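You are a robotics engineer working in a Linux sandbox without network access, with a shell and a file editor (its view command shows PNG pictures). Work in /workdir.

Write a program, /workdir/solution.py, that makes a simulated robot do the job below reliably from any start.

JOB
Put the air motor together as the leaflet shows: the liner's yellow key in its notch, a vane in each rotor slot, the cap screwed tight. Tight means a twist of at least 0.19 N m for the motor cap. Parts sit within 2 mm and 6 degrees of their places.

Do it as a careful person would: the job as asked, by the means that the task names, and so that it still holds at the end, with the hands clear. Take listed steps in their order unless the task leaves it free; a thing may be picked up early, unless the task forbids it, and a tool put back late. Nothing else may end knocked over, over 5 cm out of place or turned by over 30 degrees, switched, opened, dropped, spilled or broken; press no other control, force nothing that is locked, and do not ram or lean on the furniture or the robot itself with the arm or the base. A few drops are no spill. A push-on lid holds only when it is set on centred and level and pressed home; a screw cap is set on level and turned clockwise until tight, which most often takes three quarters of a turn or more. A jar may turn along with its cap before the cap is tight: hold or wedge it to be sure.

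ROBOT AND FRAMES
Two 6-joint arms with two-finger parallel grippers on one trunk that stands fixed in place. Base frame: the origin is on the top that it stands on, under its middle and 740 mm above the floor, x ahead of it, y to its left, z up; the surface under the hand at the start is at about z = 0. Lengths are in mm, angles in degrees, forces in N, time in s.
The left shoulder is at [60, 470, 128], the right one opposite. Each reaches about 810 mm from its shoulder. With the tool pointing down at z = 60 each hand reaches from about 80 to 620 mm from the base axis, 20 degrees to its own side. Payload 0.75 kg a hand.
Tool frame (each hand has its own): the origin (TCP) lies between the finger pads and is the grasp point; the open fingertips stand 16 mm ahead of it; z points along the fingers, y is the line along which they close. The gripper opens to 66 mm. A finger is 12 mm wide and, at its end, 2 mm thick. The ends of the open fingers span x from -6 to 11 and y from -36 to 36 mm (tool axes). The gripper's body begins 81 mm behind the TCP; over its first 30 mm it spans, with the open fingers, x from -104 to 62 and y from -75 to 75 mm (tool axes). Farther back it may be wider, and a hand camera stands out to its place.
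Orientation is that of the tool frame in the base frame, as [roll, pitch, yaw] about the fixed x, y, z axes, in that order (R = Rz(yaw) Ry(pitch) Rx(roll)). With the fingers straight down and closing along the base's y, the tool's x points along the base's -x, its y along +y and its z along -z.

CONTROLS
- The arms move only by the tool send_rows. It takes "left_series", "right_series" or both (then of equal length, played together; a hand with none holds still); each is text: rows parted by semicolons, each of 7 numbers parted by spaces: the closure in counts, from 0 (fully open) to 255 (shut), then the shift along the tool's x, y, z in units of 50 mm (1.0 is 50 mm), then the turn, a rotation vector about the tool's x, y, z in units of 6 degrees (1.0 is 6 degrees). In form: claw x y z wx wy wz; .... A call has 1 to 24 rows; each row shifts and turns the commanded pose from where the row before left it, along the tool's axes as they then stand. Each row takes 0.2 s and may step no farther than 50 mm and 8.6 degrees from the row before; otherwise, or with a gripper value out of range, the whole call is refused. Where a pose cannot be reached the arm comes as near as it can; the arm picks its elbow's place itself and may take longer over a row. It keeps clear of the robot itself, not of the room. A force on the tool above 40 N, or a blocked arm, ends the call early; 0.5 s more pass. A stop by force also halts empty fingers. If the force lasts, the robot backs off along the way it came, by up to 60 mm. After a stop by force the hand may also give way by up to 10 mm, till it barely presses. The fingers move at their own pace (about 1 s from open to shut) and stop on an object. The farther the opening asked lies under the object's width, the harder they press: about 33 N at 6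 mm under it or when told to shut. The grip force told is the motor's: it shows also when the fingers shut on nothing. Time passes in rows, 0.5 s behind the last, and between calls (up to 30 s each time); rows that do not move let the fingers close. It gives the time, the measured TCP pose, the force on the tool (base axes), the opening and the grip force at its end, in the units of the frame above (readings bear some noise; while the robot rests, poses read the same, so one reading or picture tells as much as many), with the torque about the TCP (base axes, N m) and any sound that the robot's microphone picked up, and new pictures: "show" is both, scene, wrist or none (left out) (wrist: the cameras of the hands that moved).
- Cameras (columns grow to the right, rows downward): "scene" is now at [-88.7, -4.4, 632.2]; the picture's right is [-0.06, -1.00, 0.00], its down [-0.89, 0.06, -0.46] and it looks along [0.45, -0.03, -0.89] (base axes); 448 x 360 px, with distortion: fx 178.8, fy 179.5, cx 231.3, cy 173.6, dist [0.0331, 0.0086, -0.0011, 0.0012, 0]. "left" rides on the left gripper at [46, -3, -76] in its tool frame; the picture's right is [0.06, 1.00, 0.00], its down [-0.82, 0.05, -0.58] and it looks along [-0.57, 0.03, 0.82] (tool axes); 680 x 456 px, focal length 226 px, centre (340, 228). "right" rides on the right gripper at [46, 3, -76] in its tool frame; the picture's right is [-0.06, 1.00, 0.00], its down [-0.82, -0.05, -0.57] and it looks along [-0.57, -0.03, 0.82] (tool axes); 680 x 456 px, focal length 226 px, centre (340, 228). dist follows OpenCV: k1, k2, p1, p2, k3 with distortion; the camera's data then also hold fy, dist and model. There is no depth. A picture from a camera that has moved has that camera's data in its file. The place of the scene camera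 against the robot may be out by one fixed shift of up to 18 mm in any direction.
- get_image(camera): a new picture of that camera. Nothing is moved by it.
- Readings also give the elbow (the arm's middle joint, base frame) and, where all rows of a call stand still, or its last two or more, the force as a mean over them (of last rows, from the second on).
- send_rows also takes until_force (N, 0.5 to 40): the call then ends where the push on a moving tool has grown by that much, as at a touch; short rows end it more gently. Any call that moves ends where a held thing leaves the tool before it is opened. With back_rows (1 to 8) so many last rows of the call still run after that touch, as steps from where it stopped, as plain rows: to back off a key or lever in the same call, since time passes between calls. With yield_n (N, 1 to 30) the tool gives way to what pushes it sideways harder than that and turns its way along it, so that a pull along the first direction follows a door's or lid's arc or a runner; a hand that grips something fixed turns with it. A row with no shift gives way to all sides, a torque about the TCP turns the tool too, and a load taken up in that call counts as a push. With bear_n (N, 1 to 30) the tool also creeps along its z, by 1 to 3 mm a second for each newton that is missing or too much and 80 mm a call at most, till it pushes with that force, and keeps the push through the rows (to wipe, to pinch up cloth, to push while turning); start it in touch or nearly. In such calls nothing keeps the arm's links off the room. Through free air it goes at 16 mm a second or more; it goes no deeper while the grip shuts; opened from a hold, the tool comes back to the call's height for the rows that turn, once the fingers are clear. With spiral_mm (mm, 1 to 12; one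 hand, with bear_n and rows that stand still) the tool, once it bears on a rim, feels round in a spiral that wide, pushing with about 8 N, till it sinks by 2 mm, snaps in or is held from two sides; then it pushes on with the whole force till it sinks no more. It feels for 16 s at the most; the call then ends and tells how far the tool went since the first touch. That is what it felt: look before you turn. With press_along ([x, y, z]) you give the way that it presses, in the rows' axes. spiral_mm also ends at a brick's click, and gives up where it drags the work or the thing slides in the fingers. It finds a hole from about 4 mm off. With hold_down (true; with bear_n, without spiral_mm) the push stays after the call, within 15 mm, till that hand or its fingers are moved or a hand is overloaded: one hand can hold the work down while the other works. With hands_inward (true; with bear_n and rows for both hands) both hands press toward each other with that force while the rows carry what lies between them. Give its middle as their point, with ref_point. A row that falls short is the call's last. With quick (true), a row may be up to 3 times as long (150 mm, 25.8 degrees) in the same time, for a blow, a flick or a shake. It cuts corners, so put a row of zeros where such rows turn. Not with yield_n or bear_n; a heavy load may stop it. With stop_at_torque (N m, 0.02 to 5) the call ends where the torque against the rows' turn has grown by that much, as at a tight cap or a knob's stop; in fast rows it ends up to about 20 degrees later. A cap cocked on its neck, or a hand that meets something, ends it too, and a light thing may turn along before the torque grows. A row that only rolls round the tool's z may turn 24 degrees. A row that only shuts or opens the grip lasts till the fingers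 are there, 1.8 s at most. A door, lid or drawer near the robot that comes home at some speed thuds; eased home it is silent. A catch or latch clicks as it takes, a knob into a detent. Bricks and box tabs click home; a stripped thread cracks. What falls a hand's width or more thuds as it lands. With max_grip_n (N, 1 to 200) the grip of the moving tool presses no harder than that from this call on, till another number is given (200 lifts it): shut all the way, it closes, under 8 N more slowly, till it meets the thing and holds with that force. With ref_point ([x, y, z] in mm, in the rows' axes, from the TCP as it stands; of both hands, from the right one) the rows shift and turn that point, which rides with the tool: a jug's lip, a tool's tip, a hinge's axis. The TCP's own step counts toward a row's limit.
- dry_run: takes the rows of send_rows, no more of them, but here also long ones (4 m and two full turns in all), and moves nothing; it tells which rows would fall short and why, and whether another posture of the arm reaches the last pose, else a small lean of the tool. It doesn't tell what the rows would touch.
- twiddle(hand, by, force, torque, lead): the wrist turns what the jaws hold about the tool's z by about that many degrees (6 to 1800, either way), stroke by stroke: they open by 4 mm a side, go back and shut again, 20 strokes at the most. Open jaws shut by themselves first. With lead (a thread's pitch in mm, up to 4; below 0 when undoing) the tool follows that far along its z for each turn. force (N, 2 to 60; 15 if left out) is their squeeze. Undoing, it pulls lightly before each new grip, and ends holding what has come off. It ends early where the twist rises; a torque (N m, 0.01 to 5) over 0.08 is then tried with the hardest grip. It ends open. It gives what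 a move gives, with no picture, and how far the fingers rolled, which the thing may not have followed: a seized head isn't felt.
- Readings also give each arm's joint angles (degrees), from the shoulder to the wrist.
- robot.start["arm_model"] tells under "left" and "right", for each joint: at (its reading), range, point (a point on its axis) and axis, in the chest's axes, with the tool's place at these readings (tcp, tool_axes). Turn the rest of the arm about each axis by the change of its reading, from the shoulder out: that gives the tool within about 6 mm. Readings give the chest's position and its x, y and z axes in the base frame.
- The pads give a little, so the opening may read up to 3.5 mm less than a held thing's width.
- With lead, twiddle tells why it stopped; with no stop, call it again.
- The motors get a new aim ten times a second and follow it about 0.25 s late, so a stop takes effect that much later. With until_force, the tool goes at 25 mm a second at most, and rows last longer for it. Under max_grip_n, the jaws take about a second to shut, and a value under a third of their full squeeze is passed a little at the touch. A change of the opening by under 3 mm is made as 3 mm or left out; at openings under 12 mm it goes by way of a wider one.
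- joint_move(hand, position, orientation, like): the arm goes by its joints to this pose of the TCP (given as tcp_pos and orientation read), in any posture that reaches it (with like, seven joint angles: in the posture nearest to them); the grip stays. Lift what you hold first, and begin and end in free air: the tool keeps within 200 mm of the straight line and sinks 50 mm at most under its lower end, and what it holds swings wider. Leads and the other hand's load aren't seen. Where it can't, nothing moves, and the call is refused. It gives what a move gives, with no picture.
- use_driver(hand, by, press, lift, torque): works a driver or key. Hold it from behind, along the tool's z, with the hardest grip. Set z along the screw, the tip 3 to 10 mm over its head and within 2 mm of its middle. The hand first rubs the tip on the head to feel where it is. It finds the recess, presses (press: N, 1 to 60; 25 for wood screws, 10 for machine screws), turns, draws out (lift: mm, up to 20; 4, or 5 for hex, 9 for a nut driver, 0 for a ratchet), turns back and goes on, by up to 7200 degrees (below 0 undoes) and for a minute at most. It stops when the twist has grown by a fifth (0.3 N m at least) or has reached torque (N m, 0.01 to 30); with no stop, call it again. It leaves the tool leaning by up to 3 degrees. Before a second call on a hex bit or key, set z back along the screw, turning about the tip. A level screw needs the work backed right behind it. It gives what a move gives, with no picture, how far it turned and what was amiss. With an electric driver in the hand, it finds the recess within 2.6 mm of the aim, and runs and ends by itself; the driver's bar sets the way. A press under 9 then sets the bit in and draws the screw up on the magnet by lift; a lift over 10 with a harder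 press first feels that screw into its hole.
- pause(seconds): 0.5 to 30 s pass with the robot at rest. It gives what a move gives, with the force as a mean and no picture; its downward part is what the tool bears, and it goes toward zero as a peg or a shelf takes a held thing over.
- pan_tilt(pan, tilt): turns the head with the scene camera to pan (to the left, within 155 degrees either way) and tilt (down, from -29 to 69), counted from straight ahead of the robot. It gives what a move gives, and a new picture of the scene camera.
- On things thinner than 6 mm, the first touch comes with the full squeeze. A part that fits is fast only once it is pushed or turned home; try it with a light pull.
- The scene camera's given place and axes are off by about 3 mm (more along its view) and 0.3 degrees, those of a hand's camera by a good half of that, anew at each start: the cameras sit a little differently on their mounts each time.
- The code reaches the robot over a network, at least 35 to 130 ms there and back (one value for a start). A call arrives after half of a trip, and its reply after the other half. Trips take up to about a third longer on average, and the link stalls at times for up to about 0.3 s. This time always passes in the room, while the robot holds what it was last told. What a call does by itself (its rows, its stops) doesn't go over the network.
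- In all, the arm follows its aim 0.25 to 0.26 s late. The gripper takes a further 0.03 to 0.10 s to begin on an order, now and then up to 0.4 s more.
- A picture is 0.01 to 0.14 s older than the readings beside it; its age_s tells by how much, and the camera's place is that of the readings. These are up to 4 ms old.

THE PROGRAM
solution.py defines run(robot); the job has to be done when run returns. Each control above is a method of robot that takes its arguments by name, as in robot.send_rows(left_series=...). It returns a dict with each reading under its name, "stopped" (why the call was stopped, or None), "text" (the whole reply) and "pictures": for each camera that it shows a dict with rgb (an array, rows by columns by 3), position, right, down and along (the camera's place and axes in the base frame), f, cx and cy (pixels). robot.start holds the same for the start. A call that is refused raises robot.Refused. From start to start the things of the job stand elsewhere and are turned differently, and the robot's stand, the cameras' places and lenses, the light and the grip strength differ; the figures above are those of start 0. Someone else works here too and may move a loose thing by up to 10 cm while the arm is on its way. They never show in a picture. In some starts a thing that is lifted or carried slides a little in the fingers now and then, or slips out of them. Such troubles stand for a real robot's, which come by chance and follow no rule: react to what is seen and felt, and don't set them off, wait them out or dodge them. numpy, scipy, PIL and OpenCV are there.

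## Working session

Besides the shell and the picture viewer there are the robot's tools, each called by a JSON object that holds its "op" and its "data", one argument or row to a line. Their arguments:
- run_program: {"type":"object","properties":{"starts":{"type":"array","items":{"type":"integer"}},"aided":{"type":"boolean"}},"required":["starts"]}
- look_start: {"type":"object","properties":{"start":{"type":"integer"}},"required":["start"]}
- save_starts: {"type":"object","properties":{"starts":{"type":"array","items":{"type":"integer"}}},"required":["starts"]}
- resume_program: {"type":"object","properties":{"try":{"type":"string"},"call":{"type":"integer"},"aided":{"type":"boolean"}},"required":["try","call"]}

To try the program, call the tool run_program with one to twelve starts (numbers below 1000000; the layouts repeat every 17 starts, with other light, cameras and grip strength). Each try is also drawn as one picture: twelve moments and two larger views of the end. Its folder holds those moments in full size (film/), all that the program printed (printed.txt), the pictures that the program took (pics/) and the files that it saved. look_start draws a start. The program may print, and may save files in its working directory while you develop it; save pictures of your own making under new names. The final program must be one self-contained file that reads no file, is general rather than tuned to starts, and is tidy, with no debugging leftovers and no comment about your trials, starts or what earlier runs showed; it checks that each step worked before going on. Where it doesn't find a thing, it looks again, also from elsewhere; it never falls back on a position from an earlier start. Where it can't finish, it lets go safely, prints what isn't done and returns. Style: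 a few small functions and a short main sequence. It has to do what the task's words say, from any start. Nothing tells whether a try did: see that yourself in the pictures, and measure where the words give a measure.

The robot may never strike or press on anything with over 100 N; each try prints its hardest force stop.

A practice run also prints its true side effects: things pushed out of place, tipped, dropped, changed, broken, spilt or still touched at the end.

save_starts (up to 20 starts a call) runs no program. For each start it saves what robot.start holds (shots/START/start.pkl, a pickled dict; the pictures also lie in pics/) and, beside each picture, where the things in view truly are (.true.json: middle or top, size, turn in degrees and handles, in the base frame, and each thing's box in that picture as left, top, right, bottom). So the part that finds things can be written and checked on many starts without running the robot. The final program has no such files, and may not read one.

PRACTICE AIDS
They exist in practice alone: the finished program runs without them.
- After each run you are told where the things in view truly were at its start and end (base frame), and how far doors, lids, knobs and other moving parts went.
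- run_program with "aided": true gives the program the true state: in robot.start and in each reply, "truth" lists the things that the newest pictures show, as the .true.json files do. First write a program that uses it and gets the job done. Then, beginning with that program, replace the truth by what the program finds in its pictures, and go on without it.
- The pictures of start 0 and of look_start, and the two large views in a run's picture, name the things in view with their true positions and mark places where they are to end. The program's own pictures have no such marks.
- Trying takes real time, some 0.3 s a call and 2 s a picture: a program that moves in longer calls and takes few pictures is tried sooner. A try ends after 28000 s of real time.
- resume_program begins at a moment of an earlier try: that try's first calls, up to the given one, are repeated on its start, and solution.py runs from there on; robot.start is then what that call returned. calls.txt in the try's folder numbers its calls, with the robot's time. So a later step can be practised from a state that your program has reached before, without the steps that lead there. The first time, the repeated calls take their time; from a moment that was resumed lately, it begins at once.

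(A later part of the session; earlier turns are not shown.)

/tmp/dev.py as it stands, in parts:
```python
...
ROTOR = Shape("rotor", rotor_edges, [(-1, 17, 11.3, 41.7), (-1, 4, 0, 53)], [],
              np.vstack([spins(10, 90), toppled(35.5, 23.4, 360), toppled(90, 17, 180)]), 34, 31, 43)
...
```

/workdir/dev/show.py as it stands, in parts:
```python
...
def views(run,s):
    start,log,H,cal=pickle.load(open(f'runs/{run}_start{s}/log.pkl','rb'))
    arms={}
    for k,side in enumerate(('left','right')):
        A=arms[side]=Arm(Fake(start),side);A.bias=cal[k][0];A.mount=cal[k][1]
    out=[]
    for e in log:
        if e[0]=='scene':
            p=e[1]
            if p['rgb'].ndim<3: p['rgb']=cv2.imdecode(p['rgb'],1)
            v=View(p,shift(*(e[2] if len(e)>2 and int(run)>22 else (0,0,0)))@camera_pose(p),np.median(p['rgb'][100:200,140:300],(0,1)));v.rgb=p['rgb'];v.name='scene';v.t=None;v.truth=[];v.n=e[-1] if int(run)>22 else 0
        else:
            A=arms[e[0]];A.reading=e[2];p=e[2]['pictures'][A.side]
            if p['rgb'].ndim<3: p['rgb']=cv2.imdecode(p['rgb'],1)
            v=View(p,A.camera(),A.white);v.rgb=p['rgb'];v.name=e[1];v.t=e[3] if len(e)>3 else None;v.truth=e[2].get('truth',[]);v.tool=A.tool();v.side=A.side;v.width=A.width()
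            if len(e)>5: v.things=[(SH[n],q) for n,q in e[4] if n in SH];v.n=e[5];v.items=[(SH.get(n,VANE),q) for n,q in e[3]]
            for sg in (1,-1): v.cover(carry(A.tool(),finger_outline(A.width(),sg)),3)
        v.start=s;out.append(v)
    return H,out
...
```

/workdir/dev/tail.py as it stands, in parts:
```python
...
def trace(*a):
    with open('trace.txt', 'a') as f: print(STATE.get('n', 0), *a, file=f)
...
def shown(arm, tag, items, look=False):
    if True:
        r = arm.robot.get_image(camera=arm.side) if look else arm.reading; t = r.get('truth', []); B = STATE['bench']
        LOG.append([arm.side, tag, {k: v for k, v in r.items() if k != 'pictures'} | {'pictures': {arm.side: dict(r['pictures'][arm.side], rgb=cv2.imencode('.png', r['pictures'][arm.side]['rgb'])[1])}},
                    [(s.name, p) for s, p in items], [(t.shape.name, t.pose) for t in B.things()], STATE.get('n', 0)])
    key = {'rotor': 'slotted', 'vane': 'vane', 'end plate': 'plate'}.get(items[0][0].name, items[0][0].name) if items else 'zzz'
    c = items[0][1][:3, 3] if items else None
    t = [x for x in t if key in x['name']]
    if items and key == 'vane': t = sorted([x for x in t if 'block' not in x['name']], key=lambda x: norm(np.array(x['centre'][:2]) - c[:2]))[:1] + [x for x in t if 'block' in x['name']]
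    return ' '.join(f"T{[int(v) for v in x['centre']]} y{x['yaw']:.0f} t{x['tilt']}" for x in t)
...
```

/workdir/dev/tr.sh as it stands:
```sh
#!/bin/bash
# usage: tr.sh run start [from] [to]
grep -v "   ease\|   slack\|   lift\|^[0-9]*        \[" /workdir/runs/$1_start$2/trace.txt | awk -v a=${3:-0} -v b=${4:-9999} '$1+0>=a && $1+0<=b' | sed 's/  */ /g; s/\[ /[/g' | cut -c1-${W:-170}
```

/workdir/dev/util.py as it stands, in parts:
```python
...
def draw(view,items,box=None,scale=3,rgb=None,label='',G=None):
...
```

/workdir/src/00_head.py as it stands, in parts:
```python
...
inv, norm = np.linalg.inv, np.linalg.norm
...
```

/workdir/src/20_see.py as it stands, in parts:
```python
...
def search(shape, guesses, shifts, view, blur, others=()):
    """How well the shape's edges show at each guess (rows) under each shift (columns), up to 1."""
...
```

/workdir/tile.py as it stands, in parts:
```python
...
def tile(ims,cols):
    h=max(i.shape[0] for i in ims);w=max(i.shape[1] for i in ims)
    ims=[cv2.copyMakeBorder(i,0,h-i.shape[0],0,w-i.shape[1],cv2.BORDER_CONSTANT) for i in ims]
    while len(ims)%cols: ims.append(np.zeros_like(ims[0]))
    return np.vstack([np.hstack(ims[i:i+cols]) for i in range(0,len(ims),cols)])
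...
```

{"op": "run_program", "data": {
  "starts": [0,7,16,15],
  "aided": true
}}

```text
start 0: the program ran to its end; ended at 823 s after 699 calls; force stops 0; side effects: none; picture: runs/025_start0/film.png
truly, at the start (base frame, mm): slotted rotor middle [211.0, 37.0, 27.0], turned -149.0 degrees; rotor vane middle [266.0, 253.0, 21.0], turned -17.0 degrees; rotor vane middle [256.0, 219.0, 21.0], turned -17.0 degrees; rotor vane middle [246.0, 184.0, 21.0], turned -17.0 degrees; rotor vane middle [235.0, 150.0, 21.0], turned -17.0 degrees; cylinder liner middle [414.0, -102.0, 17.0], turned 23.0 degrees; brass end plate middle [405.0, -232.0, 5.0], turned 168.0 degrees; motor cap middle [252.0, -175.0, 22.0], turned 152.0 degrees; vane block middle [261.0, 234.0, 8.0], turned -107.0 degrees; leaflet middle [602.0, -15.0, 133.0], turned -88.0 degrees
truly, at the end (base frame, mm): motor cap middle [345.0, -50.0, 89.0], turned 161.0 degrees; vane block middle [263.0, 232.0, 8.0], turned -106.0 degrees; notebook middle [675.0, 430.0, 7.0], turned -84.0 degrees
Trouble: the cap is not where it was.
The air motor is together and its cap is tight.

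start 7: the program ran to its end; ended at 728 s after 678 calls; force stops 0; side effects: none; picture: runs/025_start7/film.png
truly, at the start (base frame, mm): slotted rotor middle [404.0, 225.0, 27.0], turned 55.0 degrees; rotor vane middle [233.0, 177.0, 21.0], turned 9.0 degrees; rotor vane middle [239.0, 142.0, 21.0], turned 9.0 degrees; rotor vane middle [245.0, 106.0, 21.0], turned 9.0 degrees; rotor vane middle [250.0, 70.0, 21.0], turned 9.0 degrees; cylinder liner middle [384.0, -173.0, 17.0], turned 119.0 degrees; brass end plate middle [306.0, -349.0, 5.0], turned 13.0 degrees; motor cap middle [264.0, -50.0, 22.0], turned -98.0 degrees; vane block middle [237.0, 157.0, 8.0], turned -81.0 degrees; leaflet middle [623.0, -127.0, 133.0], turned -73.0 degrees
truly, at the end (base frame, mm): slotted rotor middle [345.0, -50.0, 79.0], turned -9.0 degrees; rotor vane middle [347.0, -37.0, 79.0], turned -96.0 degrees; rotor vane middle [360.0, -52.0, 79.0], turned -8.0 degrees; rotor vane middle [343.0, -61.0, 79.0], turned -100.0 degrees; rotor vane middle [333.0, -48.0, 79.0], turned -8.0 degrees; cylinder liner middle [343.0, -50.0, 79.0], turned -90.0 degrees; brass end plate middle [344.0, -50.0, 101.0], turned 43.0 degrees; motor cap middle [345.0, -50.0, 89.0], turned -99.0 degrees; vane block middle [238.0, 155.0, 8.0], turned -81.0 degrees
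The air motor is together and its cap is tight.

start 16: the program ran to its end; ended at 863 s after 774 calls; force stops 0; side effects: none; picture: runs/025_start16/film.png
truly, at the start (base frame, mm): slotted rotor middle [385.0, -35.0, 17.0], turned -88.0 degrees; rotor vane middle [336.0, 177.0, 21.0], turned -24.0 degrees; rotor vane middle [321.0, 144.0, 21.0], turned -24.0 degrees; rotor vane middle [307.0, 111.0, 21.0], turned -24.0 degrees; rotor vane middle [292.0, 78.0, 21.0], turned -24.0 degrees; cylinder liner middle [282.0, -226.0, 17.0], turned -107.0 degrees; brass end plate middle [169.0, -65.0, 5.0], turned -60.0 degrees; motor cap middle [298.0, -349.0, 22.0], turned 172.0 degrees; vane block middle [328.0, 159.0, 8.0], turned -114.0 degrees; leaflet middle [559.0, -133.0, 133.0], turned -106.0 degrees; notebook middle [625.0, 380.0, 7.0], turned -84.0 degrees
truly, at the end (base frame, mm): slotted rotor middle [295.0, -100.0, 79.0], turned -16.0 degrees; rotor vane middle [298.0, -89.0, 79.0], turned -106.0 degrees; rotor vane middle [284.0, -97.0, 79.0], turned -17.0 degrees; rotor vane middle [308.0, -104.0, 79.0], turned -17.0 degrees; rotor vane middle [291.0, -112.0, 79.0], turned -107.0 degrees; cylinder liner middle [293.0, -100.0, 79.0], turned -89.0 degrees; motor cap middle [295.0, -100.0, 89.0], turned -156.0 degrees; vane block middle [328.0, 161.0, 8.0], turned -114.0 degrees; notebook middle [625.0, 380.0, 7.0], turned -84.0 degrees; leaflet middle [559.0, -133.0, 133.0], turned -106.0 degrees
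Trouble: the left arm refused a move: it found no way there; nothing moved.
The air motor is together and its cap is tight.

start 15: the program ran to its end; ended at 737 s after 659 calls; force stops 0; side effects: none; picture: runs/025_start15/film.png
truly, at the start (base frame, mm): slotted rotor middle [316.0, 52.0, 27.0], turned 176.0 degrees; rotor vane middle [138.0, 178.0, 21.0], turned -26.0 degrees; rotor vane middle [122.0, 145.0, 21.0], turned -26.0 degrees; rotor vane middle [106.0, 113.0, 21.0], turned -26.0 degrees; cylinder liner middle [220.0, -241.0, 17.0], turned -12.0 degrees; brass end plate middle [307.0, -207.0, 5.0], turned -165.0 degrees; motor cap middle [229.0, -517.0, 22.0], turned 76.0 degrees; leaflet middle [504.0, -205.0, 133.0], turned -77.0 degrees; vane block middle [129.0, 160.0, 8.0], turned -116.0 degrees; notebook middle [575.0, 380.0, 7.0], turned -84.0 degrees
truly, at the end (base frame, mm): slotted rotor middle [245.0, -100.0, 79.0], turned 161.0 degrees; rotor vane middle [234.0, -96.0, 79.0], turned -20.0 degrees; rotor vane middle [249.0, -89.0, 79.0], turned -110.0 degrees; cylinder liner middle [243.0, -100.0, 79.0], turned -90.0 degrees; brass end plate middle [245.0, -99.0, 101.0], turned -44.0 degrees; motor cap middle [245.0, -100.0, 89.0], turned 152.0 degrees; leaflet middle [504.0, -205.0, 133.0], turned -77.0 degrees; notebook middle [575.0, 380.0, 7.0], turned -84.0 degrees; vane block middle [128.0, 157.0, 8.0], turned -116.0 degrees; torch middle [615.0, -570.0, 22.0], turned -105.0 degrees
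The air motor is together and its cap is tight.
```

```bash
cd /workdir; cat > dev/sum.py <<'E'
import sys,re,glob,numpy as np
def vec(s): return np.array(re.search(r'\[([^\]]*)\]',s).group(1).split(),float)
for d in sorted(glob.glob(f'/workdir/runs/{sys.argv[1]}_start*'),key=lambda d:int(d.split('start')[1])):
    if len(sys.argv)>2 and d.split('start')[1] not in sys.argv[2:]: continue
    L=[re.sub(' +',' ',l.strip()) for l in open(d+'/trace.txt')];out=[];gates=[];done=[];insp=[];low=[]
    for l in L:
        w=l.split()
        if len(w)<2 or not w[0].isdigit(): 
            if 'Error' in l: out.append(l)
            continue
        k=w[1];l2=l.replace('end plate','plate');w=l2.split()
        if k=='TROUBLE': out.append(l)
        if k=='WIGGLE': out.append(l)
        if k=='gate': g=vec(l);gates.append(f'{np.hypot(*g[:2]):.1f}'+('!' if np.linalg.norm(g[3:])>2.5 else '')+(f'z{g[2]:.0f}' if abs(g[2])>2 else ''))
        if k=='done': done.append(f"{w[2][0]}{w[3]}/{w[5]}");gates.append('|')
        if k=='inspect': insp.append(f'{w[2][0]}{vec(l).max():.2f}')
        if k=='sight' and float(w[3])<.55: low.append(f'{w[0]}:sight {w[2]} {w[3]}')
        if k=='held':
            g=vec(l)
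            if np.linalg.norm(g[:3])>1.5 or np.linalg.norm(g[3:])>2.2: out.append(f'{w[0]} slip {w[2]} {w[3]} {g.round(1)}')
            elif float(w[3])<.5 and w[2]!='vane': low.append(f'{w[0]}:held {w[2]} {w[3]}')
        if k in('housing','rotor') and float(w[2])<.45: low.append(f'{w[0]}:{k} {w[2]}')
        if k=='tight': out.append(f'{w[0]} tight stroke {w[2]} {vec(l)[-6:]}')
    print('==',d.split('/')[-1],L[-1],'| insp',*insp,'\n  gates',*gates,'\n  done',*done)
    if low: print('  low',', '.join(low))
    for o in out: print('  ',o[:150])
E
python3 dev/sum.py 025
```

```text
== 025_start0 699 end 686 robot 627 | insp r0.77 l0.81 p0.92 c0.32 c0.95 
  gates 0.9 | 0.6 | 0.6 | 1.2 | 1.9 0.9 | 1.2 | 0.8 | 0.2 | | 
  done r0.63/1.5 l0.71/0.5 v0.72/0.0 v0.72/3.0 v0.74/2.5 v0.81/-0.5 p0.96/-0.5 c0.8/1.0 c0.73/-0.5
   218 slip vane 0.95 [-1.5  0.2 -0.3 -0.   0.   0. ]
   467 slip plate 0.88 [ 0.5  0.   2.4  0.   1.3 -0. ]
   504 TROUBLE the cap is not where it was
   691 tight stroke 3 [0.07 0.09 0.04 0.08 0.35 0.35]
== 025_start7 678 end 618 robot 558 | insp r0.80 l0.91 p0.92 c0.93 
  gates 1.1 | 0.7 | 1.0 | 0.8 | 0.4 | 0.2 | 0.4 | 0.2 | | 
  done r0.65/-0.5 l0.62/0.0 v0.79/1.5 v0.74/-1.5 v0.71/-1.0 v0.74/-2.0 p0.96/-1.0 c0.76/-0.5 c0.76/0.0
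   668 tight stroke 3 [0.04 0.01 0.33 0.27 0.32 0.6 ]
== 025_start15 659 end 640 robot 582 | insp r0.67 l0.91 p0.93 c0.68 
  gates 1.2 | 1.0 | 1.2 | 0.8 | 0.4 | 0.5 | 0.5 | 0.8 | | 
  done r0.62/0.0 l0.67/-1.0 v0.66/-1.0 v0.67/-0.5 v0.8/-2.0 v0.69/-2.0 p0.96/-2.0 c0.81/0.0 c0.78/-0.5
   341 WIGGLE T[242, -113, 112] y82 t2 T[129, 157, 8] y-116 t0
   345 WIGGLE T[242, -113, 112] y83 t2 T[129, 157, 8] y-116 t0
   650 tight stroke 3 [0.07 0.14 0.2  0.26 0.34 0.33]
== 025_start16 774 end 736 robot 664 | insp r0.79 r0.73 l0.95 p0.92 c0.95 
  gates 0.6 | 0.8 | 2.1 1.5 1.0 | 0.8z2 | 2.5 1.7z-4 1.7z-5 | 1.4 1.2 | 0.1 | 1.0 | | 
  done r0.75/-1.0 l0.62/1.5 v0.8/2.0 v0.77/-1.0 v0.64/3.5 v0.67/0.5 p0.97/-2.0 c0.83/1.5 c0.75/1.0
  low 648:housing 0.44
   169 TROUBLE the left arm refused a move: it found no way there; nothing moved
   765 tight stroke 3 [0.06 0.11 0.04 0.1  0.37 0.38]
```

```bash
cd /workdir; sed 's/  */ /g; s/\[ /[/g' runs/025_start15/trace.txt | awk '$1>=305 && $1<=362' | cut -c1-150; echo; dev/tr.sh 025 16 140 175; sed 's/  */ /g; s/\[ /[/g' runs/025_start16/trace.txt | awk '$1>=455 && $1<=520' | grep -v "slack\|lift"| cut -c1-150; python3 dev/show.py 025 15 333 334 335 336 337 338 339 340 341 345
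```

```text
305 ease [-4.3 -0.02 -12.43] push -0.7 [0.5, 2.2, 3.1]
306 ease [-2.14 -0.25 -8.73] push -0.1 [0.9, 2.2, 2.6]
307 ease [-2.07 -0.41 -4.09] push -0.1 [1.0, 2.8, 2.8]
308 ease [0.09 0.59 -0.95] push -0.6 [0.3, 3.0, 3.3]
309 block 0.94 [0.27 -0.45 0.41 -0. 0. -0.07]
309 sight vane 0.97 [0.71 -0.36 -0.04 -0.02 0.12 0.06] T[92, 79, 21] y-26 t0 T[130, 158, 8] y-116 t0
309 ease [1.23 -0.16 -15.37] push 0.0 [0.6, 0.9, 2.7]
310 ease [1.26 -0.59 -12.55] push 1.7 [0.9, 2.7, 3.7]
311 ease [1.23 0.37 -7.89] push 1.6 [0.3, 1.5, 3.2]
312 ease [1.32 0.13 -2.74] push 1.0 [-0.2, 1.7, 2.7]
313 ease [1.4 0.53 0. ] push 0.1 [-0.4, -3.1, 2.5]
314 grip 1.8 32.1 [-1.9 0.63 -0.32 -0.65 -0.29 -0.22]
322 slack 8 [-0.48 0.48 4.15 0.27 0.09 0.53]
323 lift [-0.58 2.53 32.91 0.73 0.26 0.33]
324 held vane 0.0 [-0. 0. 0. 0. 0. -0.] w 1.8 T[90, 81, 54] y-23 t1 T[129, 157, 8] y-116 t0
324 block 0.94 [-1.02 -0.34 -0.28 -0. 0. -0.04]
328 held vane 0.0 [-0. 0. 0. -0. -0. 0.] w 1.8 T[244, -126, 172] y71 t1 T[129, 157, 8] y-116 t0
328 housing 0.72 [0.17 0.18 0.12 -0. -0. 0. ]
328 rotor 0.45 [-0.04 -1.13 -0. -0.01 0.01 10.7 ]
330 ease [-3.05 3.23 -20.4 ] push 0.0 [1.3, 1.3, 2.7]
331 ease [-2.44 3.2 -15.6 ] push -0.3 [1.0, 1.5, 3.2]
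332 ease [-2.15 2.17 -10.71] push -0.7 [1.6, 1.8, 3.6]
333 ease [-1.48 1.88 -7.51] push 0.8 [1.3, 0.9, 3.5]
334 ease [-0.18 0.75 -3.73] push 1.3 [1.1, 1.5, 3.1]
335 ease [0.17 0.21 -1.43] push 1.2 [1.2, -0.6, 2.7]
336 ease [-0.12 -0.4 0.26] push 0.5 [0.6, 0.3, 2.4]
337 held vane 0.0 [-0. 0. 0. 0. -0. -0.] w 1.8 T[242, -113, 115] y82 t1 T[129, 157, 8] y-116 t0
337 gate [-0.12 -0.4 0.46 0.39 -0.15 0.19] q [66.72 33.25 64.82 -10.9 113.63 -13.47]
337 ease [-0.12 -0.4 -20.94] push 0.0 [-0.5, -0.9, 1.6]
338 ease [0.18 -0.47 -18.03] push 1.8 [3.1, 6.5, 10.4]
339 ease [0.24 -0.3 -17.93] push 6.5 [4.3, 9.3, 18.2]
340 ease [0.28 -0.31 -18. ] push 11.2 [2.5, 7.2, 22.6]
341 WIGGLE T[242, -113, 112] y82 t2 T[129, 157, 8] y-116 t0
342 ease [0.94 -0.7 -17.98] push 0.0 [1.1, 4.6, 22.9]
343 ease [0.98 -0.59 -17.99] push 5.0 [2.4, 7.2, 27.5]
344 ease [0.91 -0.58 -17.98] push 10.0 [1.5, 8.7, 33.1]
345 WIGGLE T[242, -113, 112] y83 t2 T[129, 157, 8] y-116 t0
346 ease [-0.1 -1.69 -16.46] push 0.0 [-2.1, 0.0, 28.3]
347 ease [-0.05 -1.66 -16.36] push 4.3 [1.4, 6.0, 35.4]
348 ease [-0.39 -1.39 -12.76] push 5.6 [2.3, 8.6, 34.7]
349 ease [-0.12 -1.18 -8.26] push 5.7 [2.8, 10.0, 35.1]
350 ease [-0.36 -0.82 -4.75] push 7.1 [2.0, 8.3, 35.5]
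351 ease [-0.55 -0.7 -2.25] push 7.8 [0.9, 6.8, 36.4]
352 ease [-0.55 -0.77 -1.85] push 9.4 [1.6, 4.7, 35.5]
361 slack 7 [-0.08 0.51 2.23 0.2 -0.04 0.01]
362 lift [-0.34 1.09 34.16 0.25 0.21 0.16]

141 sight rotor 0.88 [1.32 -1.91 0.65 -0.06 -0.04 -0.4 ] T[126, -221, 17] y-178 t90
141 plan rotor 6.88 left lean 45 q [-85. 47.8 64.48 -5.37 19.19 5.76]
149 sight rotor 0.75 [-0.06 0.11 0.12 -0.31 0.27 0.02] T[126, -221, 17] y-178 t90
157 grip 33.4 33.1 [1.46 -0.08 -0.34 1.13 -0.16 -0.13]
167 held rotor 0.71 [-0.21 0.23 0.1 1.42 0.07 -1.46] w 33.4 T[128, -223, 44] y-179 t90
169 TROUBLE the left arm refused a move: it found no way there; nothing moved
455 held vane 0.95 [0.25 0.03 -0.06 0. -0. 0. ] w 1.9 T[298, -87, 118] y-106 t1 T[328, 160, 8] y-114 t0
455 gate [0.06 -1.7 -5. -0.78 -0.21 -0.07] q [-62.44 39.91 48.89 -16.64 70.48 44.56]
455 ease [0.06 -1.7 -26.4 ] push 0.0 [0.1, 0.0, 1.7]
456 ease [-0.45 -0.59 -21.19] push -0.9 [1.9, -3.5, 3.3]
457 ease [-0.83 -0.61 -18.22] push 0.5 [1.4, -3.5, 4.4]
458 ease [-0.64 -0.75 -12.35] push -0.7 [2.2, -3.5, 4.5]
459 ease [-0.69 -0.35 -9.06] push 0.3 [0.2, -2.7, 5.0]
460 ease [-0.7 0.65 -5.36] push 1.1 [-0.2, -2.0, 5.2]
461 ease [-0.39 0.11 -0.01] push -0.4 [2.5, -3.5, 4.3]
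474 housing 0.86 [0.09 0.09 0. -0. -0. 0.04]
474 rotor 0.77 [0.1 -0.08 0.07 -0. 0. -0.68]
474 done vane 0.64 height 3.5 T[299, -89, 79] y-107 t0 T[328, 160, 8] y-114 t0
477 in place [0.89 0.96 0.93]
477 plan vane 4.56 left lean 30 q [-61.24 7.75 123.92 38.49 24.92 -69.04]
481 block 0.98 [-0.09 -0.54 -0.14 0. 0.01 0.08]
481 sight vane 0.94 [-2.63 2.98 -0.02 -0.04 -0.03 -0.12] T[321, 146, 21] y-24 t0 T[328, 160, 8] y-114 t0
481 plan vane 4.23 left lean 30 q [-61.42 7.23 124.74 38.92 24.72 -69.64]
483 ease [0.86 5.95 -15.53] push 0.0 [-0.3, -1.4, 3.5]
484 ease [0.27 4.35 -11.3 ] push 0.4 [-0.2, -2.0, 4.1]
485 ease [0.79 2.92 -6. ] push -0.6 [0.6, -2.0, 4.8]
486 ease [0.44 1.14 -2.8 ] push 0.0 [0.2, -1.8, 4.1]
487 ease [0.25 0.44 -0.62] push -0.4 [0.3, -1.6, 4.7]
488 block 0.97 [-0.07 -0.18 0.13 -0.01 -0. -0.03]
488 sight vane 0.94 [-0.08 0.08 -0.01 0.11 -0.05 -0.06] T[321, 146, 21] y-24 t0 T[328, 160, 8] y-114 t0
488 ease [0.07 -0.01 -15.2 ] push 0.0 [-0.1, -2.2, 4.2]
489 ease [-0.36 -0.36 -11.86] push 1.3 [0.3, -1.4, 3.8]
490 ease [-0.96 -1.23 -6.43] push 0.3 [0.5, -1.5, 4.0]
491 ease [-1.7 -0.57 -2.89] push 0.9 [0.9, -1.4, 4.1]
492 ease [-1.96 -0.51 -0.44] push 0.2 [-0.1, -2.0, 3.6]
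493 grip 1.9 33.0 [1.35 0.33 -0.02 0.18 -0.07 -0.04]
498 held vane 0.95 [-0.93 -0.01 -0.15 -0. 0. -0. ] w 1.9 T[322, 146, 41] y-24 t1 T[328, 161, 8] y-114 t0
498 block 0.97 [0.76 1.46 0.13 0. 0. 0.03]
502 held vane 0.95 [-0.14 0.03 -0.08 0. 0. 0. ] w 1.9 T[271, -84, 169] y-17 t1 T[328, 161, 8] y-114 t0
502 housing 0.85 [-1.16 -0.07 0.21 0. -0. 0.08]
502 rotor 0.77 [-0.36 -0.03 -0.05 0. -0. -0.4 ]
504 ease [7.49 -3.51 -17.41] push 0.0 [-0.2, -3.2, 3.5]
505 ease [4.57 -4.09 -9.89] push -2.7 [-2.6, 9.4, -0.9]
506 ease [2.89 -1.88 -4.75] push -2.0 [-1.5, 5.3, 0.8]
507 ease [0.94 -1. -0.64] push -2.1 [-2.3, 6.5, 0.4]
508 held vane 0.95 [0.13 -0. -0.16 0. -0. 0. ] w 1.9 T[283, -96, 114] y-17 t1 T[328, 161, 8] y-114 t0
508 gate [1.03 -0.95 -0.61 -1. -0.69 0.13] q [-78.37 43.2 45.22 26.81 74.24 -64.73]
510 held vane 0.9 [-0.15 -0.01 -0.15 0. -0. 0. ] w 1.9 T[270, -85, 145] y-17 t3 T[328, 161, 8] y-114 t0
510 housing 0.88 [0.37 0.04 0.72 0. 0. 0.04]
510 rotor 0.79 [-0.35 0.21 0.11 0.02 0.02 0.5 ]
512 ease [7.77 -3.35 -14.05] push 0.0 [0.9, -6.3, 4.0]
513 ease [5.5 -3.05 -12.63] push 3.0 [-1.1, 3.2, 1.5]
514 ease [3.19 -1.27 -9.66] push 4.2 [0.5, -3.6, 3.9]
515 ease [0.91 -1.41 -4.2 ] push 3.4 [-1.5, 2.9, 1.8]
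516 ease [-1.28 -0.06 -1.95] push 3.9 [-0.2, -1.3, 3.1]
517 ease [-1.31 0.5 -0.73] push 3.9 [0.6, -4.1, 4.0]
518 held vane 0.95 [0.29 0. -0.04 0. -0. 0. ] w 1.9 T[285, -97, 114] y-17 t1 T[328, 161, 8] y-114 t0
518 gate [-1.16 0.25 -0.34 -0.63 -0.21 0.11] q [-78.35 43.49 44.79 27.32 74.19 -65.34]
518 ease [-1.16 0.25 -21.74] push 0.0 [0.2, -3.2, 3.3]
519 ease [-0.8 0.19 -16.79] push -0.1 [-0.3, -4.3, 4.1]
520 ease [-0.57 -0.09 -10.57] push -1.7 [1.1, -5.0, 3.8]Traceback (most recent call last):
  File "/workdir/dev/show.py", line 24, in <module>
    H,V=views(sys.argv[1],sys.argv[2]);ns=[int(a) for a in sys.argv[3:]];ims=[]
        ~~~~~^^^^^^^^^^^^^^^^^^^^^^^^^
  File "/workdir/dev/show.py", line 18, in views
    v=View(p,A.camera(),A.white);v.rgb=p['rgb'];v.name=e[1];v.t=e[3] if len(e)>3 else None;v.truth=e[2].get('truth',[]);v.tool=A.tool();v.side=A.side;v.width=A.width()
             ~~~~~~~~^^
  File "src/10_arm.py", line 68, in camera
    return self.tool(q, bias) @ nudged(np.eye(4), np.r_[0, 0, 0, bias[9:]]) @ self.mount
           ~~~~~~~~~^^^^^^^^^
  File "src/10_arm.py", line 62, in tool
    q = self.joints() if q is None else q
        ~~~~~~~~~~~^^
  File "src/10_arm.py", line 55, in joints
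    return self.angles(self.read_pose())
                       ~~~~~~~~~~~~~~^^
  File "src/10_arm.py", line 50, in read_pose
    pose = shift(*self.reading[self.side + "_tcp_pos"])
                  ~~~~~~~~~~~~^^^^^^^^^^^^^^^^^^^^^^^^
KeyError: 'left_tcp_pos'
```

```bash
cd /workdir; sed -i "s/r = arm.robot.get_image(camera=arm.side) if look else arm.reading;/r = arm.reading | arm.robot.get_image(camera=arm.side) if look else arm.reading;/" dev/tail.py; sed -i "s/A=arms\[e\[0\]\];A.reading=e\[2\];/A=arms[e[0]];A.reading=A.reading|e[2];/" dev/show.py; cat > /tmp/t.py <<'E'
import sys;sys.path.insert(0,'dev')
from show import *
ims=[]
H,V=views('025',15)
for v in V:
    if v.n in (328,337,341):
        R=[t for t in v.things if t[0] is ROTOR][0]
        ims.append(draw(v,[(ROTOR,R[1],[t for t in v.things if t[0] is not ROTOR])],box=(150,120),scale=3,label=f'{v.n} {v.name}'))
cv2.imwrite('view/a.png',tile(ims,3))
E
python3 /tmp/t.py; dev/tr.sh 025 15 190 300 | grep "rotor\|plan\|done"; dev/tr.sh 025 15 362 366; grep -n "^169\|^168\|^170" runs/025_start16/calls.txt | cut -c1-400
```

```text
191 plan vane 2.69 left lean 20 q [-92.03 2.77 128.17 29.04 42.33 -80.99]
195 plan vane 2.33 left lean 20 q [-92.3 2.54 128.57 29.27 42.5 -81.49]
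219 rotor 0.8 [-0.11 0.1 0.06 -0.01 -0.01 0.29]
243 rotor 0.8 [0.47 0.19 0.04 -0.01 0.01 -0.41]
243 done vane 0.66 height -1.0 T[250, -89, 79] y-112 t0 T[129, 158, 8] y-116 t0
246 plan vane 3.84 left lean 25 q [-92.3 -2.79 136.92 38.32 39.53 -89.25]
250 plan vane 3.5 left lean 25 q [-92.68 -2.62 136.92 38.5 39.92 -90.03]
273 rotor 0.84 [-0.77 -0.28 0.1 0.01 -0. -0.27]
295 rotor 0.82 [-0.1 0.08 0.04 -0. -0.01 -0.2 ]
295 done vane 0.67 height -0.5 T[234, -96, 79] y-20 t0 T[130, 158, 8] y-116 t0
298 plan vane 4.71 right lean -25 q [77.3 41.06 67.9 23.41 70.65 94.06]
363 housing 0.81 [0.13 0.56 -0.2 -0. -0. -0.02]
363 rotor 0.6 [0.68 0.97 0.02 0.01 -0.01 -10.05]
363 done vane 0.8 height -2.0 T[241, -111, 79] y69 t0 T[129, 157, 8] y-116 t0
366 in place [0.88 0.94 0.95]
366 plan vane 3.62 right lean 20 q [78.75 50.29 48.57 16.85 79.84 -78.55]
168:168 229.7 s send_rows
169:169 230.5 s send_rows
170:170 231.3 s send_rows
```

View /workdir/view/a.png

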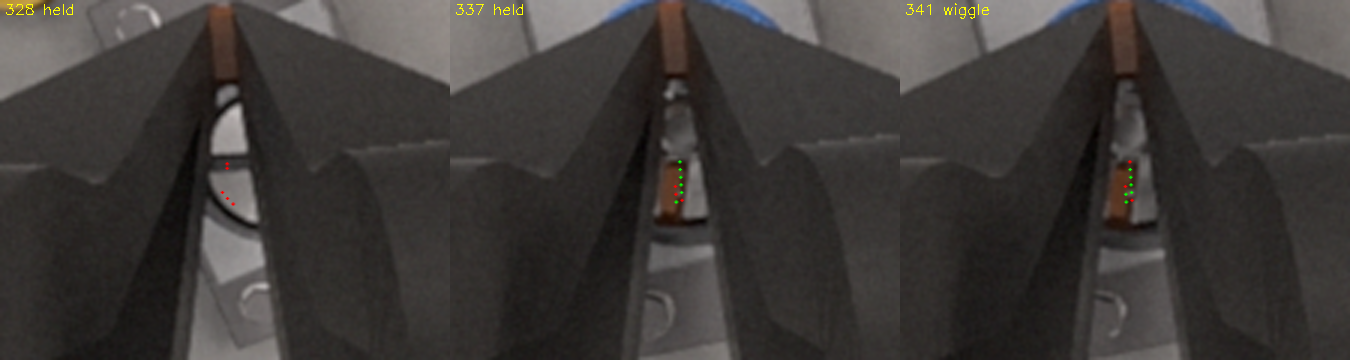

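```bash
cd /workdir; ls; wc -l src/*.py; cat dev/build.sh; cat src/00_head.py src/10_arm.py
```

```text
ba.py
ba2.py
ba_in.pkl
ba_out.pkl
crop.py
dev
edges.py
em.py
hdim.pkl
hdim.py
he.py
hs.py
lib0.py
lib1.py
mont.py
pd2.py
pdim.py
pics
plot.py
runs
shots
solution.py
src
start0
sysid.py
tile.py
tri.py
view
   78 src/00_head.py
  181 src/10_arm.py
  201 src/20_see.py
  106 src/30_shapes.py
   93 src/40_calib.py
  160 src/45_survey.py
  136 src/50_plan.py
  358 src/60_work.py
 1313 total
#!/bin/bash
# build.sh dev|final
cd /workdir
python3 - "$1" <<'P'
import glob,sys,re
s='\n\n'.join(open(f).read().rstrip('\n')+'\n' for f in sorted(glob.glob('src/*.py')))
if sys.argv[1]=='dev': s+=open('dev/tail.py').read()
else: s=''.join(l for l in s.splitlines(True) if not re.match(r'\s*(trace|keep)\(',l))
compile(s,'solution.py','exec');open('solution.py','w').write(s);print(len(s.splitlines()),'lines')
P
"""Puts the air motor together: rotor, liner, four vanes, end plate, cap.

Lengths are in mm and angles in radians. Poses are 4 x 4 matrices in the work frame: the base
frame, tied to the bolted housing, against which each arm and its camera are calibrated first.
"""
from collections import namedtuple
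from functools import lru_cache
from itertools import groupby, takewhile

import cv2
import numpy as np
from scipy.ndimage import distance_transform_edt
from scipy.optimize import least_squares, nnls
from scipy.spatial.transform import Rotation

DEG = np.pi / 180
inv, norm = np.linalg.inv, np.linalg.norm


class Trouble(Exception):
    """A step did not work out."""


# ------------------------------------------------------------------ poses

def turn(axis, angle):
    """The pose, or stack of poses, turned about the x (0), y (1) or z (2) axis."""
    angle = np.asarray(angle, float)
    pose = np.tile(np.eye(4), angle.shape + (1, 1))
    i, j = (axis + 1) % 3, (axis + 2) % 3
    pose[..., i, i] = pose[..., j, j] = np.cos(angle)
    pose[..., j, i], pose[..., i, j] = np.sin(angle), -np.sin(angle)
    return pose


def shift(x=0.0, y=0.0, z=0.0):
    place = np.stack(np.broadcast_arrays(x, y, z), -1)
    pose = np.tile(np.eye(4), place.shape[:-1] + (1, 1))
    pose[..., :3, 3] = place
    return pose


def carry(pose, points):
    """Points given in a pose's frame, in the frame around it."""
    return points @ np.swapaxes(pose[..., :3, :3], -1, -2) + pose[..., None, :3, 3]


def nudged(pose, step):
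    """The pose shifted by step[:3] and turned about its origin by step[3:], in outer axes."""
    new = pose.copy()
    new[:3, :3] = cv2.Rodrigues(np.array(step[3:], float))[0] @ pose[:3, :3]
    new[:3, 3] += step[:3]
    return new


def gap(goal, pose):
    """The step that nudges the pose onto the goal."""
    twist = Rotation.from_matrix(goal[:3, :3] @ pose[:3, :3].T).as_rotvec()
    return np.r_[goal[:3, 3] - pose[:3, 3], twist]


def wrapped(angle, period=2 * np.pi):
    return (angle + period / 2) % period - period / 2


def heading(pose):
    return np.arctan2(pose[..., 1, 0], pose[..., 0, 0])


def tilt(pose):
    return np.arccos(np.clip(pose[..., 2, 2], -1, 1))


def downward(yaw, lean=0.0):
    """Fingers down, the camera behind them as seen along yaw, the fingers leaning forward."""
    return turn(2, yaw) @ turn(1, np.pi - np.asarray(lean))


# ------------------------------------------------------------------ arms

ELBOW, FOREARM, HAND = (59.55, 0.0, 300.0), 300.0, 199.8
LOWEST = np.array([-150, -95, 22, -110, 14, -168]) * DEG
HIGHEST = np.array([150, 66, 165, 110, 122, 168]) * DEG
OPEN = 66.1


class Arm:
    """One arm: its kinematics, its calibration and its moves."""

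    def __init__(self, robot, side):
        self.robot, self.side, self.reading = robot, side, robot.start
        self.sign = 1 if side == "left" else -1
        self.shoulder = np.add(robot.start["chest position"], robot.start["arm_model"][side]["point"][1])
        self.bias = np.zeros(12)  # joint offsets, shift of the base, turn of the camera
        self.white = np.median(robot.start["pictures"][side]["rgb"][:150], (0, 1))
        self.mount = self.find_mount(robot.start["pictures"][side])
        self.sightings = []
        self.claw = 0
        self.aim = self.joints()

    def find_mount(self, picture):
        """The camera's pose on the tool, corrected by where it sees the fingertips."""
        given = inv(self.read_pose()) @ camera_pose(picture)
        fingers = Shape("fingers", lambda eye: finger_edges(self.width()), [], [])
        seen = fit(fingers, np.eye(4), [View(picture, given, self.white)], doubt(2, 2), reaches=(8, 8, 6, 4, 3, 2, 2))
        return inv(seen.pose) @ given

    def links(self, q):
        """The poses of elbow, wrist and tool for one set of joint angles or a stack of them."""
        q = np.moveaxis(q, -1, 0)
        elbow = shift(*self.shoulder) @ turn(2, q[0]) @ turn(1, q[1]) @ shift(*ELBOW) @ turn(1, q[2])
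        wrist = elbow @ shift(z=FOREARM) @ turn(2, q[3]) @ turn(1, q[4])
        return elbow, wrist, wrist @ turn(2, q[5]) @ shift(z=HAND)

    def angles(self, pose):
        """The joint angles that read as this pose; NaN out of reach."""
        x, y, z = np.moveaxis(pose[..., :3, 3] - HAND * pose[..., :3, 2] - self.shoulder, -1, 0)
        upper, bend = norm(ELBOW), np.arctan2(ELBOW[0], ELBOW[2])
        with np.errstate(invalid="ignore"):
            fold = np.arccos((x * x + y * y + z * z - upper ** 2 - FOREARM ** 2) / (2 * upper * FOREARM))
        rise = np.arctan2(np.hypot(x, y), z) - np.arctan2(FOREARM * np.sin(fold), upper + FOREARM * np.cos(fold))
        swing = np.arctan2(y, x)
        rest = turn(1, -rise - fold) @ turn(2, -swing) @ pose
        return np.stack([swing, rise - bend, fold + bend, np.arctan2(rest[..., 1, 2], rest[..., 0, 2]),
                         tilt(rest), np.arctan2(rest[..., 2, 1], -rest[..., 2, 0])], -1)

    def read_pose(self):
        pose = shift(*self.reading[self.side + "_tcp_pos"])
        pose[:3, :3] = Rotation.from_euler("xyz", self.reading[self.side + "_orientation"], True).as_matrix()
        return pose

    def joints(self):
        return self.angles(self.read_pose())

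    def width(self):
        return self.reading[self.side + "_gripper_width"]

    def tool(self, q=None, bias=None):
        """Where the tool truly is."""
        q = self.joints() if q is None else q
        bias = self.bias if bias is None else bias
        return shift(*bias[6:9]) @ self.links(q + bias[:6])[2]

    def camera(self, q=None, bias=None):
        bias = self.bias if bias is None else bias
        return self.tool(q, bias) @ nudged(np.eye(4), np.r_[0, 0, 0, bias[9:]]) @ self.mount

    def solve(self, pose):
        """The joint angles that truly put the tool at this pose."""
        return self.angles(shift(*-self.bias[6:9]) @ pose) - self.bias[:6]

    def swing(self, q):
        """Goes to these joint angles, all joints together."""
        pose = self.links(self.reachable(q))[2]
        like = np.insert(q * [-self.sign, 1, 1, -self.sign, 1, -self.sign], 2, 0) / DEG
        self.send(self.robot.joint_move, q, hand=self.side, position=pose[:3, 3].tolist(), like=like.tolist(),
                  orientation=Rotation.from_matrix(pose[:3, :3]).as_euler("xyz", True).tolist())

    def play(self, aims, **options):
        """Sends one row for each set of joint angles."""
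        poses = self.links(self.reachable(np.array([self.aim, *aims])))[2]
        steps = [gap(step, np.eye(4)) for step in inv(poses[:-1]) @ poses[1:]]
        rows = [" ".join(f"{v:.5f}" for v in (self.claw, *step[:3] / 50, *step[3:] / (6 * DEG))) for step in steps]
        self.send(self.robot.send_rows, aims[-1], **{self.side + "_series": ";".join(rows)}, **options)

    def reachable(self, q):
        if not np.isfinite(q).all():
            raise Trouble(f"the {self.side} arm can't reach that far")
        return q

    def send(self, control, aim, **arguments):
        try:
            self.reading, self.aim = control(**arguments), aim
        except self.robot.Refused as refusal:
            raise Trouble(f"the {self.side} arm refused a move: {refusal}") from None
        if self.reading["stopped"]:
            self.aim = self.joints()
            raise Trouble(f"the {self.side} arm was stopped: {self.reading['stopped']}")

    def grip(self, width):
        self.claw = round(255 * np.clip(1 - width / OPEN, 0, 1))
        self.play([self.aim])

    def slide(self, move, pace=15.0):
        """Moves the tool's aim by this vector, or as far as it reaches, in rows of this length."""
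        rows = int(np.clip(np.ceil(norm(move) / pace), 1, 24))
        way = np.outer(np.arange(1, rows + 1) / rows, move)
        aims = self.solve(shift(*way.T) @ self.tool(self.aim))
        self.play([*takewhile(lambda q: within_limits(q, -2 * DEG), aims)] or [self.aim])

    def cone(self, pose):
        """How the tool shifts as base, shoulder and elbow each turn on by a degree."""
        wrists = self.links(self.solve(pose) + np.eye(4, 6, -1) * DEG)[1][:, :3, 3]
        return (wrists[1:] - wrists[0]).T

    def backed(self, pose, degrees):
        return shift(*-self.cone(pose) @ degrees) @ pose

    def sag(self):
        """How far the wrist stays above its aim. It grows as the tool presses on something."""
        return np.diff(self.links(np.array([self.aim, self.joints()]))[1][:, 2, 3])[0]

    def ease(self, goal, point, pace=4.5):
        """Lowers a point of the tool onto its goal, or until it is held up, and gives what is left.
        No big joint turns back on the way, so that their play stays out."""
        weight, free, cone = np.array([1, 1, 0.3]), self.sag(), self.reachable(self.cone(goal))
        for _ in range(24):
            left = (goal - self.tool())[:3] @ point
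            trace('   ease', left, 'push', round(self.sag() - free, 1), self.reading[self.side + '_force'])
            if left[2] > -1.2 or self.sag() > free + 9:
                break
            self.slide(cone @ nnls(cone * weight[:, None], left * weight * min(0.65, pace / -left[2]))[0])
        return left

    def lift(self, height):
        """Draws the tool straight up. The joints first take up their play, or it would swing."""
        before, start = self.joints(), self.tool()
        sense = np.sign(self.solve(shift(z=5) @ start) - before) * [0, 1, 1, 0, 1, 0]
        for _ in range(20):
            stuck = sense * ((self.joints() - before) * sense < 0.08 * DEG)
            if not stuck.any():
                break
            self.play([self.aim + stuck * [0, 0.35, 0.25, 0, 0.15, 0] * DEG])
        trace('   slack', _, gap(self.tool(), start) * U)
        self.slide([0, 0, height], 4)
        trace('   lift', gap(self.tool(), start) * U)

    def wiggle(self, twist):
        """Circles the tool's tip by the wrist, and turns it to and fro by this angle."""
        angle = np.linspace(0, 4 * np.pi, 24)
        width = 0.9 * DEG * np.sin(angle / 4)
        self.play(self.aim + np.column_stack([np.zeros((24, 3)), width * np.cos(angle), width * np.sin(angle), twist * np.sin(angle / 2)]))

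    def roll(self, angle):
        """Turns the last joint alone to this angle, and gives the torque against a clockwise turn."""
        goal = np.r_[self.aim[:5], angle]
        self.play([*np.linspace(self.aim, goal, 2 + int(abs(angle - self.aim[5]) / (21 * DEG)))[1:], goal, goal])
        return -self.read_pose()[:3, 2] @ self.reading[self.side + "_torque"]

    def look(self):
        """A picture from the hand, with the fingers left out."""
        self.play([self.aim], show="wrist")
        view = View(self.reading["pictures"][self.side], self.camera(), self.white)
        for side in (1, -1):
            view.cover(carry(self.tool(), finger_outline(self.width(), side)), 3)
        return view


def within_limits(q, margin=0.0):
    return np.all((q > LOWEST + margin) & (q < HIGHEST - margin), -1)


def camera_pose(picture):
    pose = shift(*picture["position"])
    axes = np.column_stack([picture["right"], picture["down"], picture["along"]])
    pose[:3, :3] = Rotation.from_matrix(axes).as_matrix()
    return pose
```

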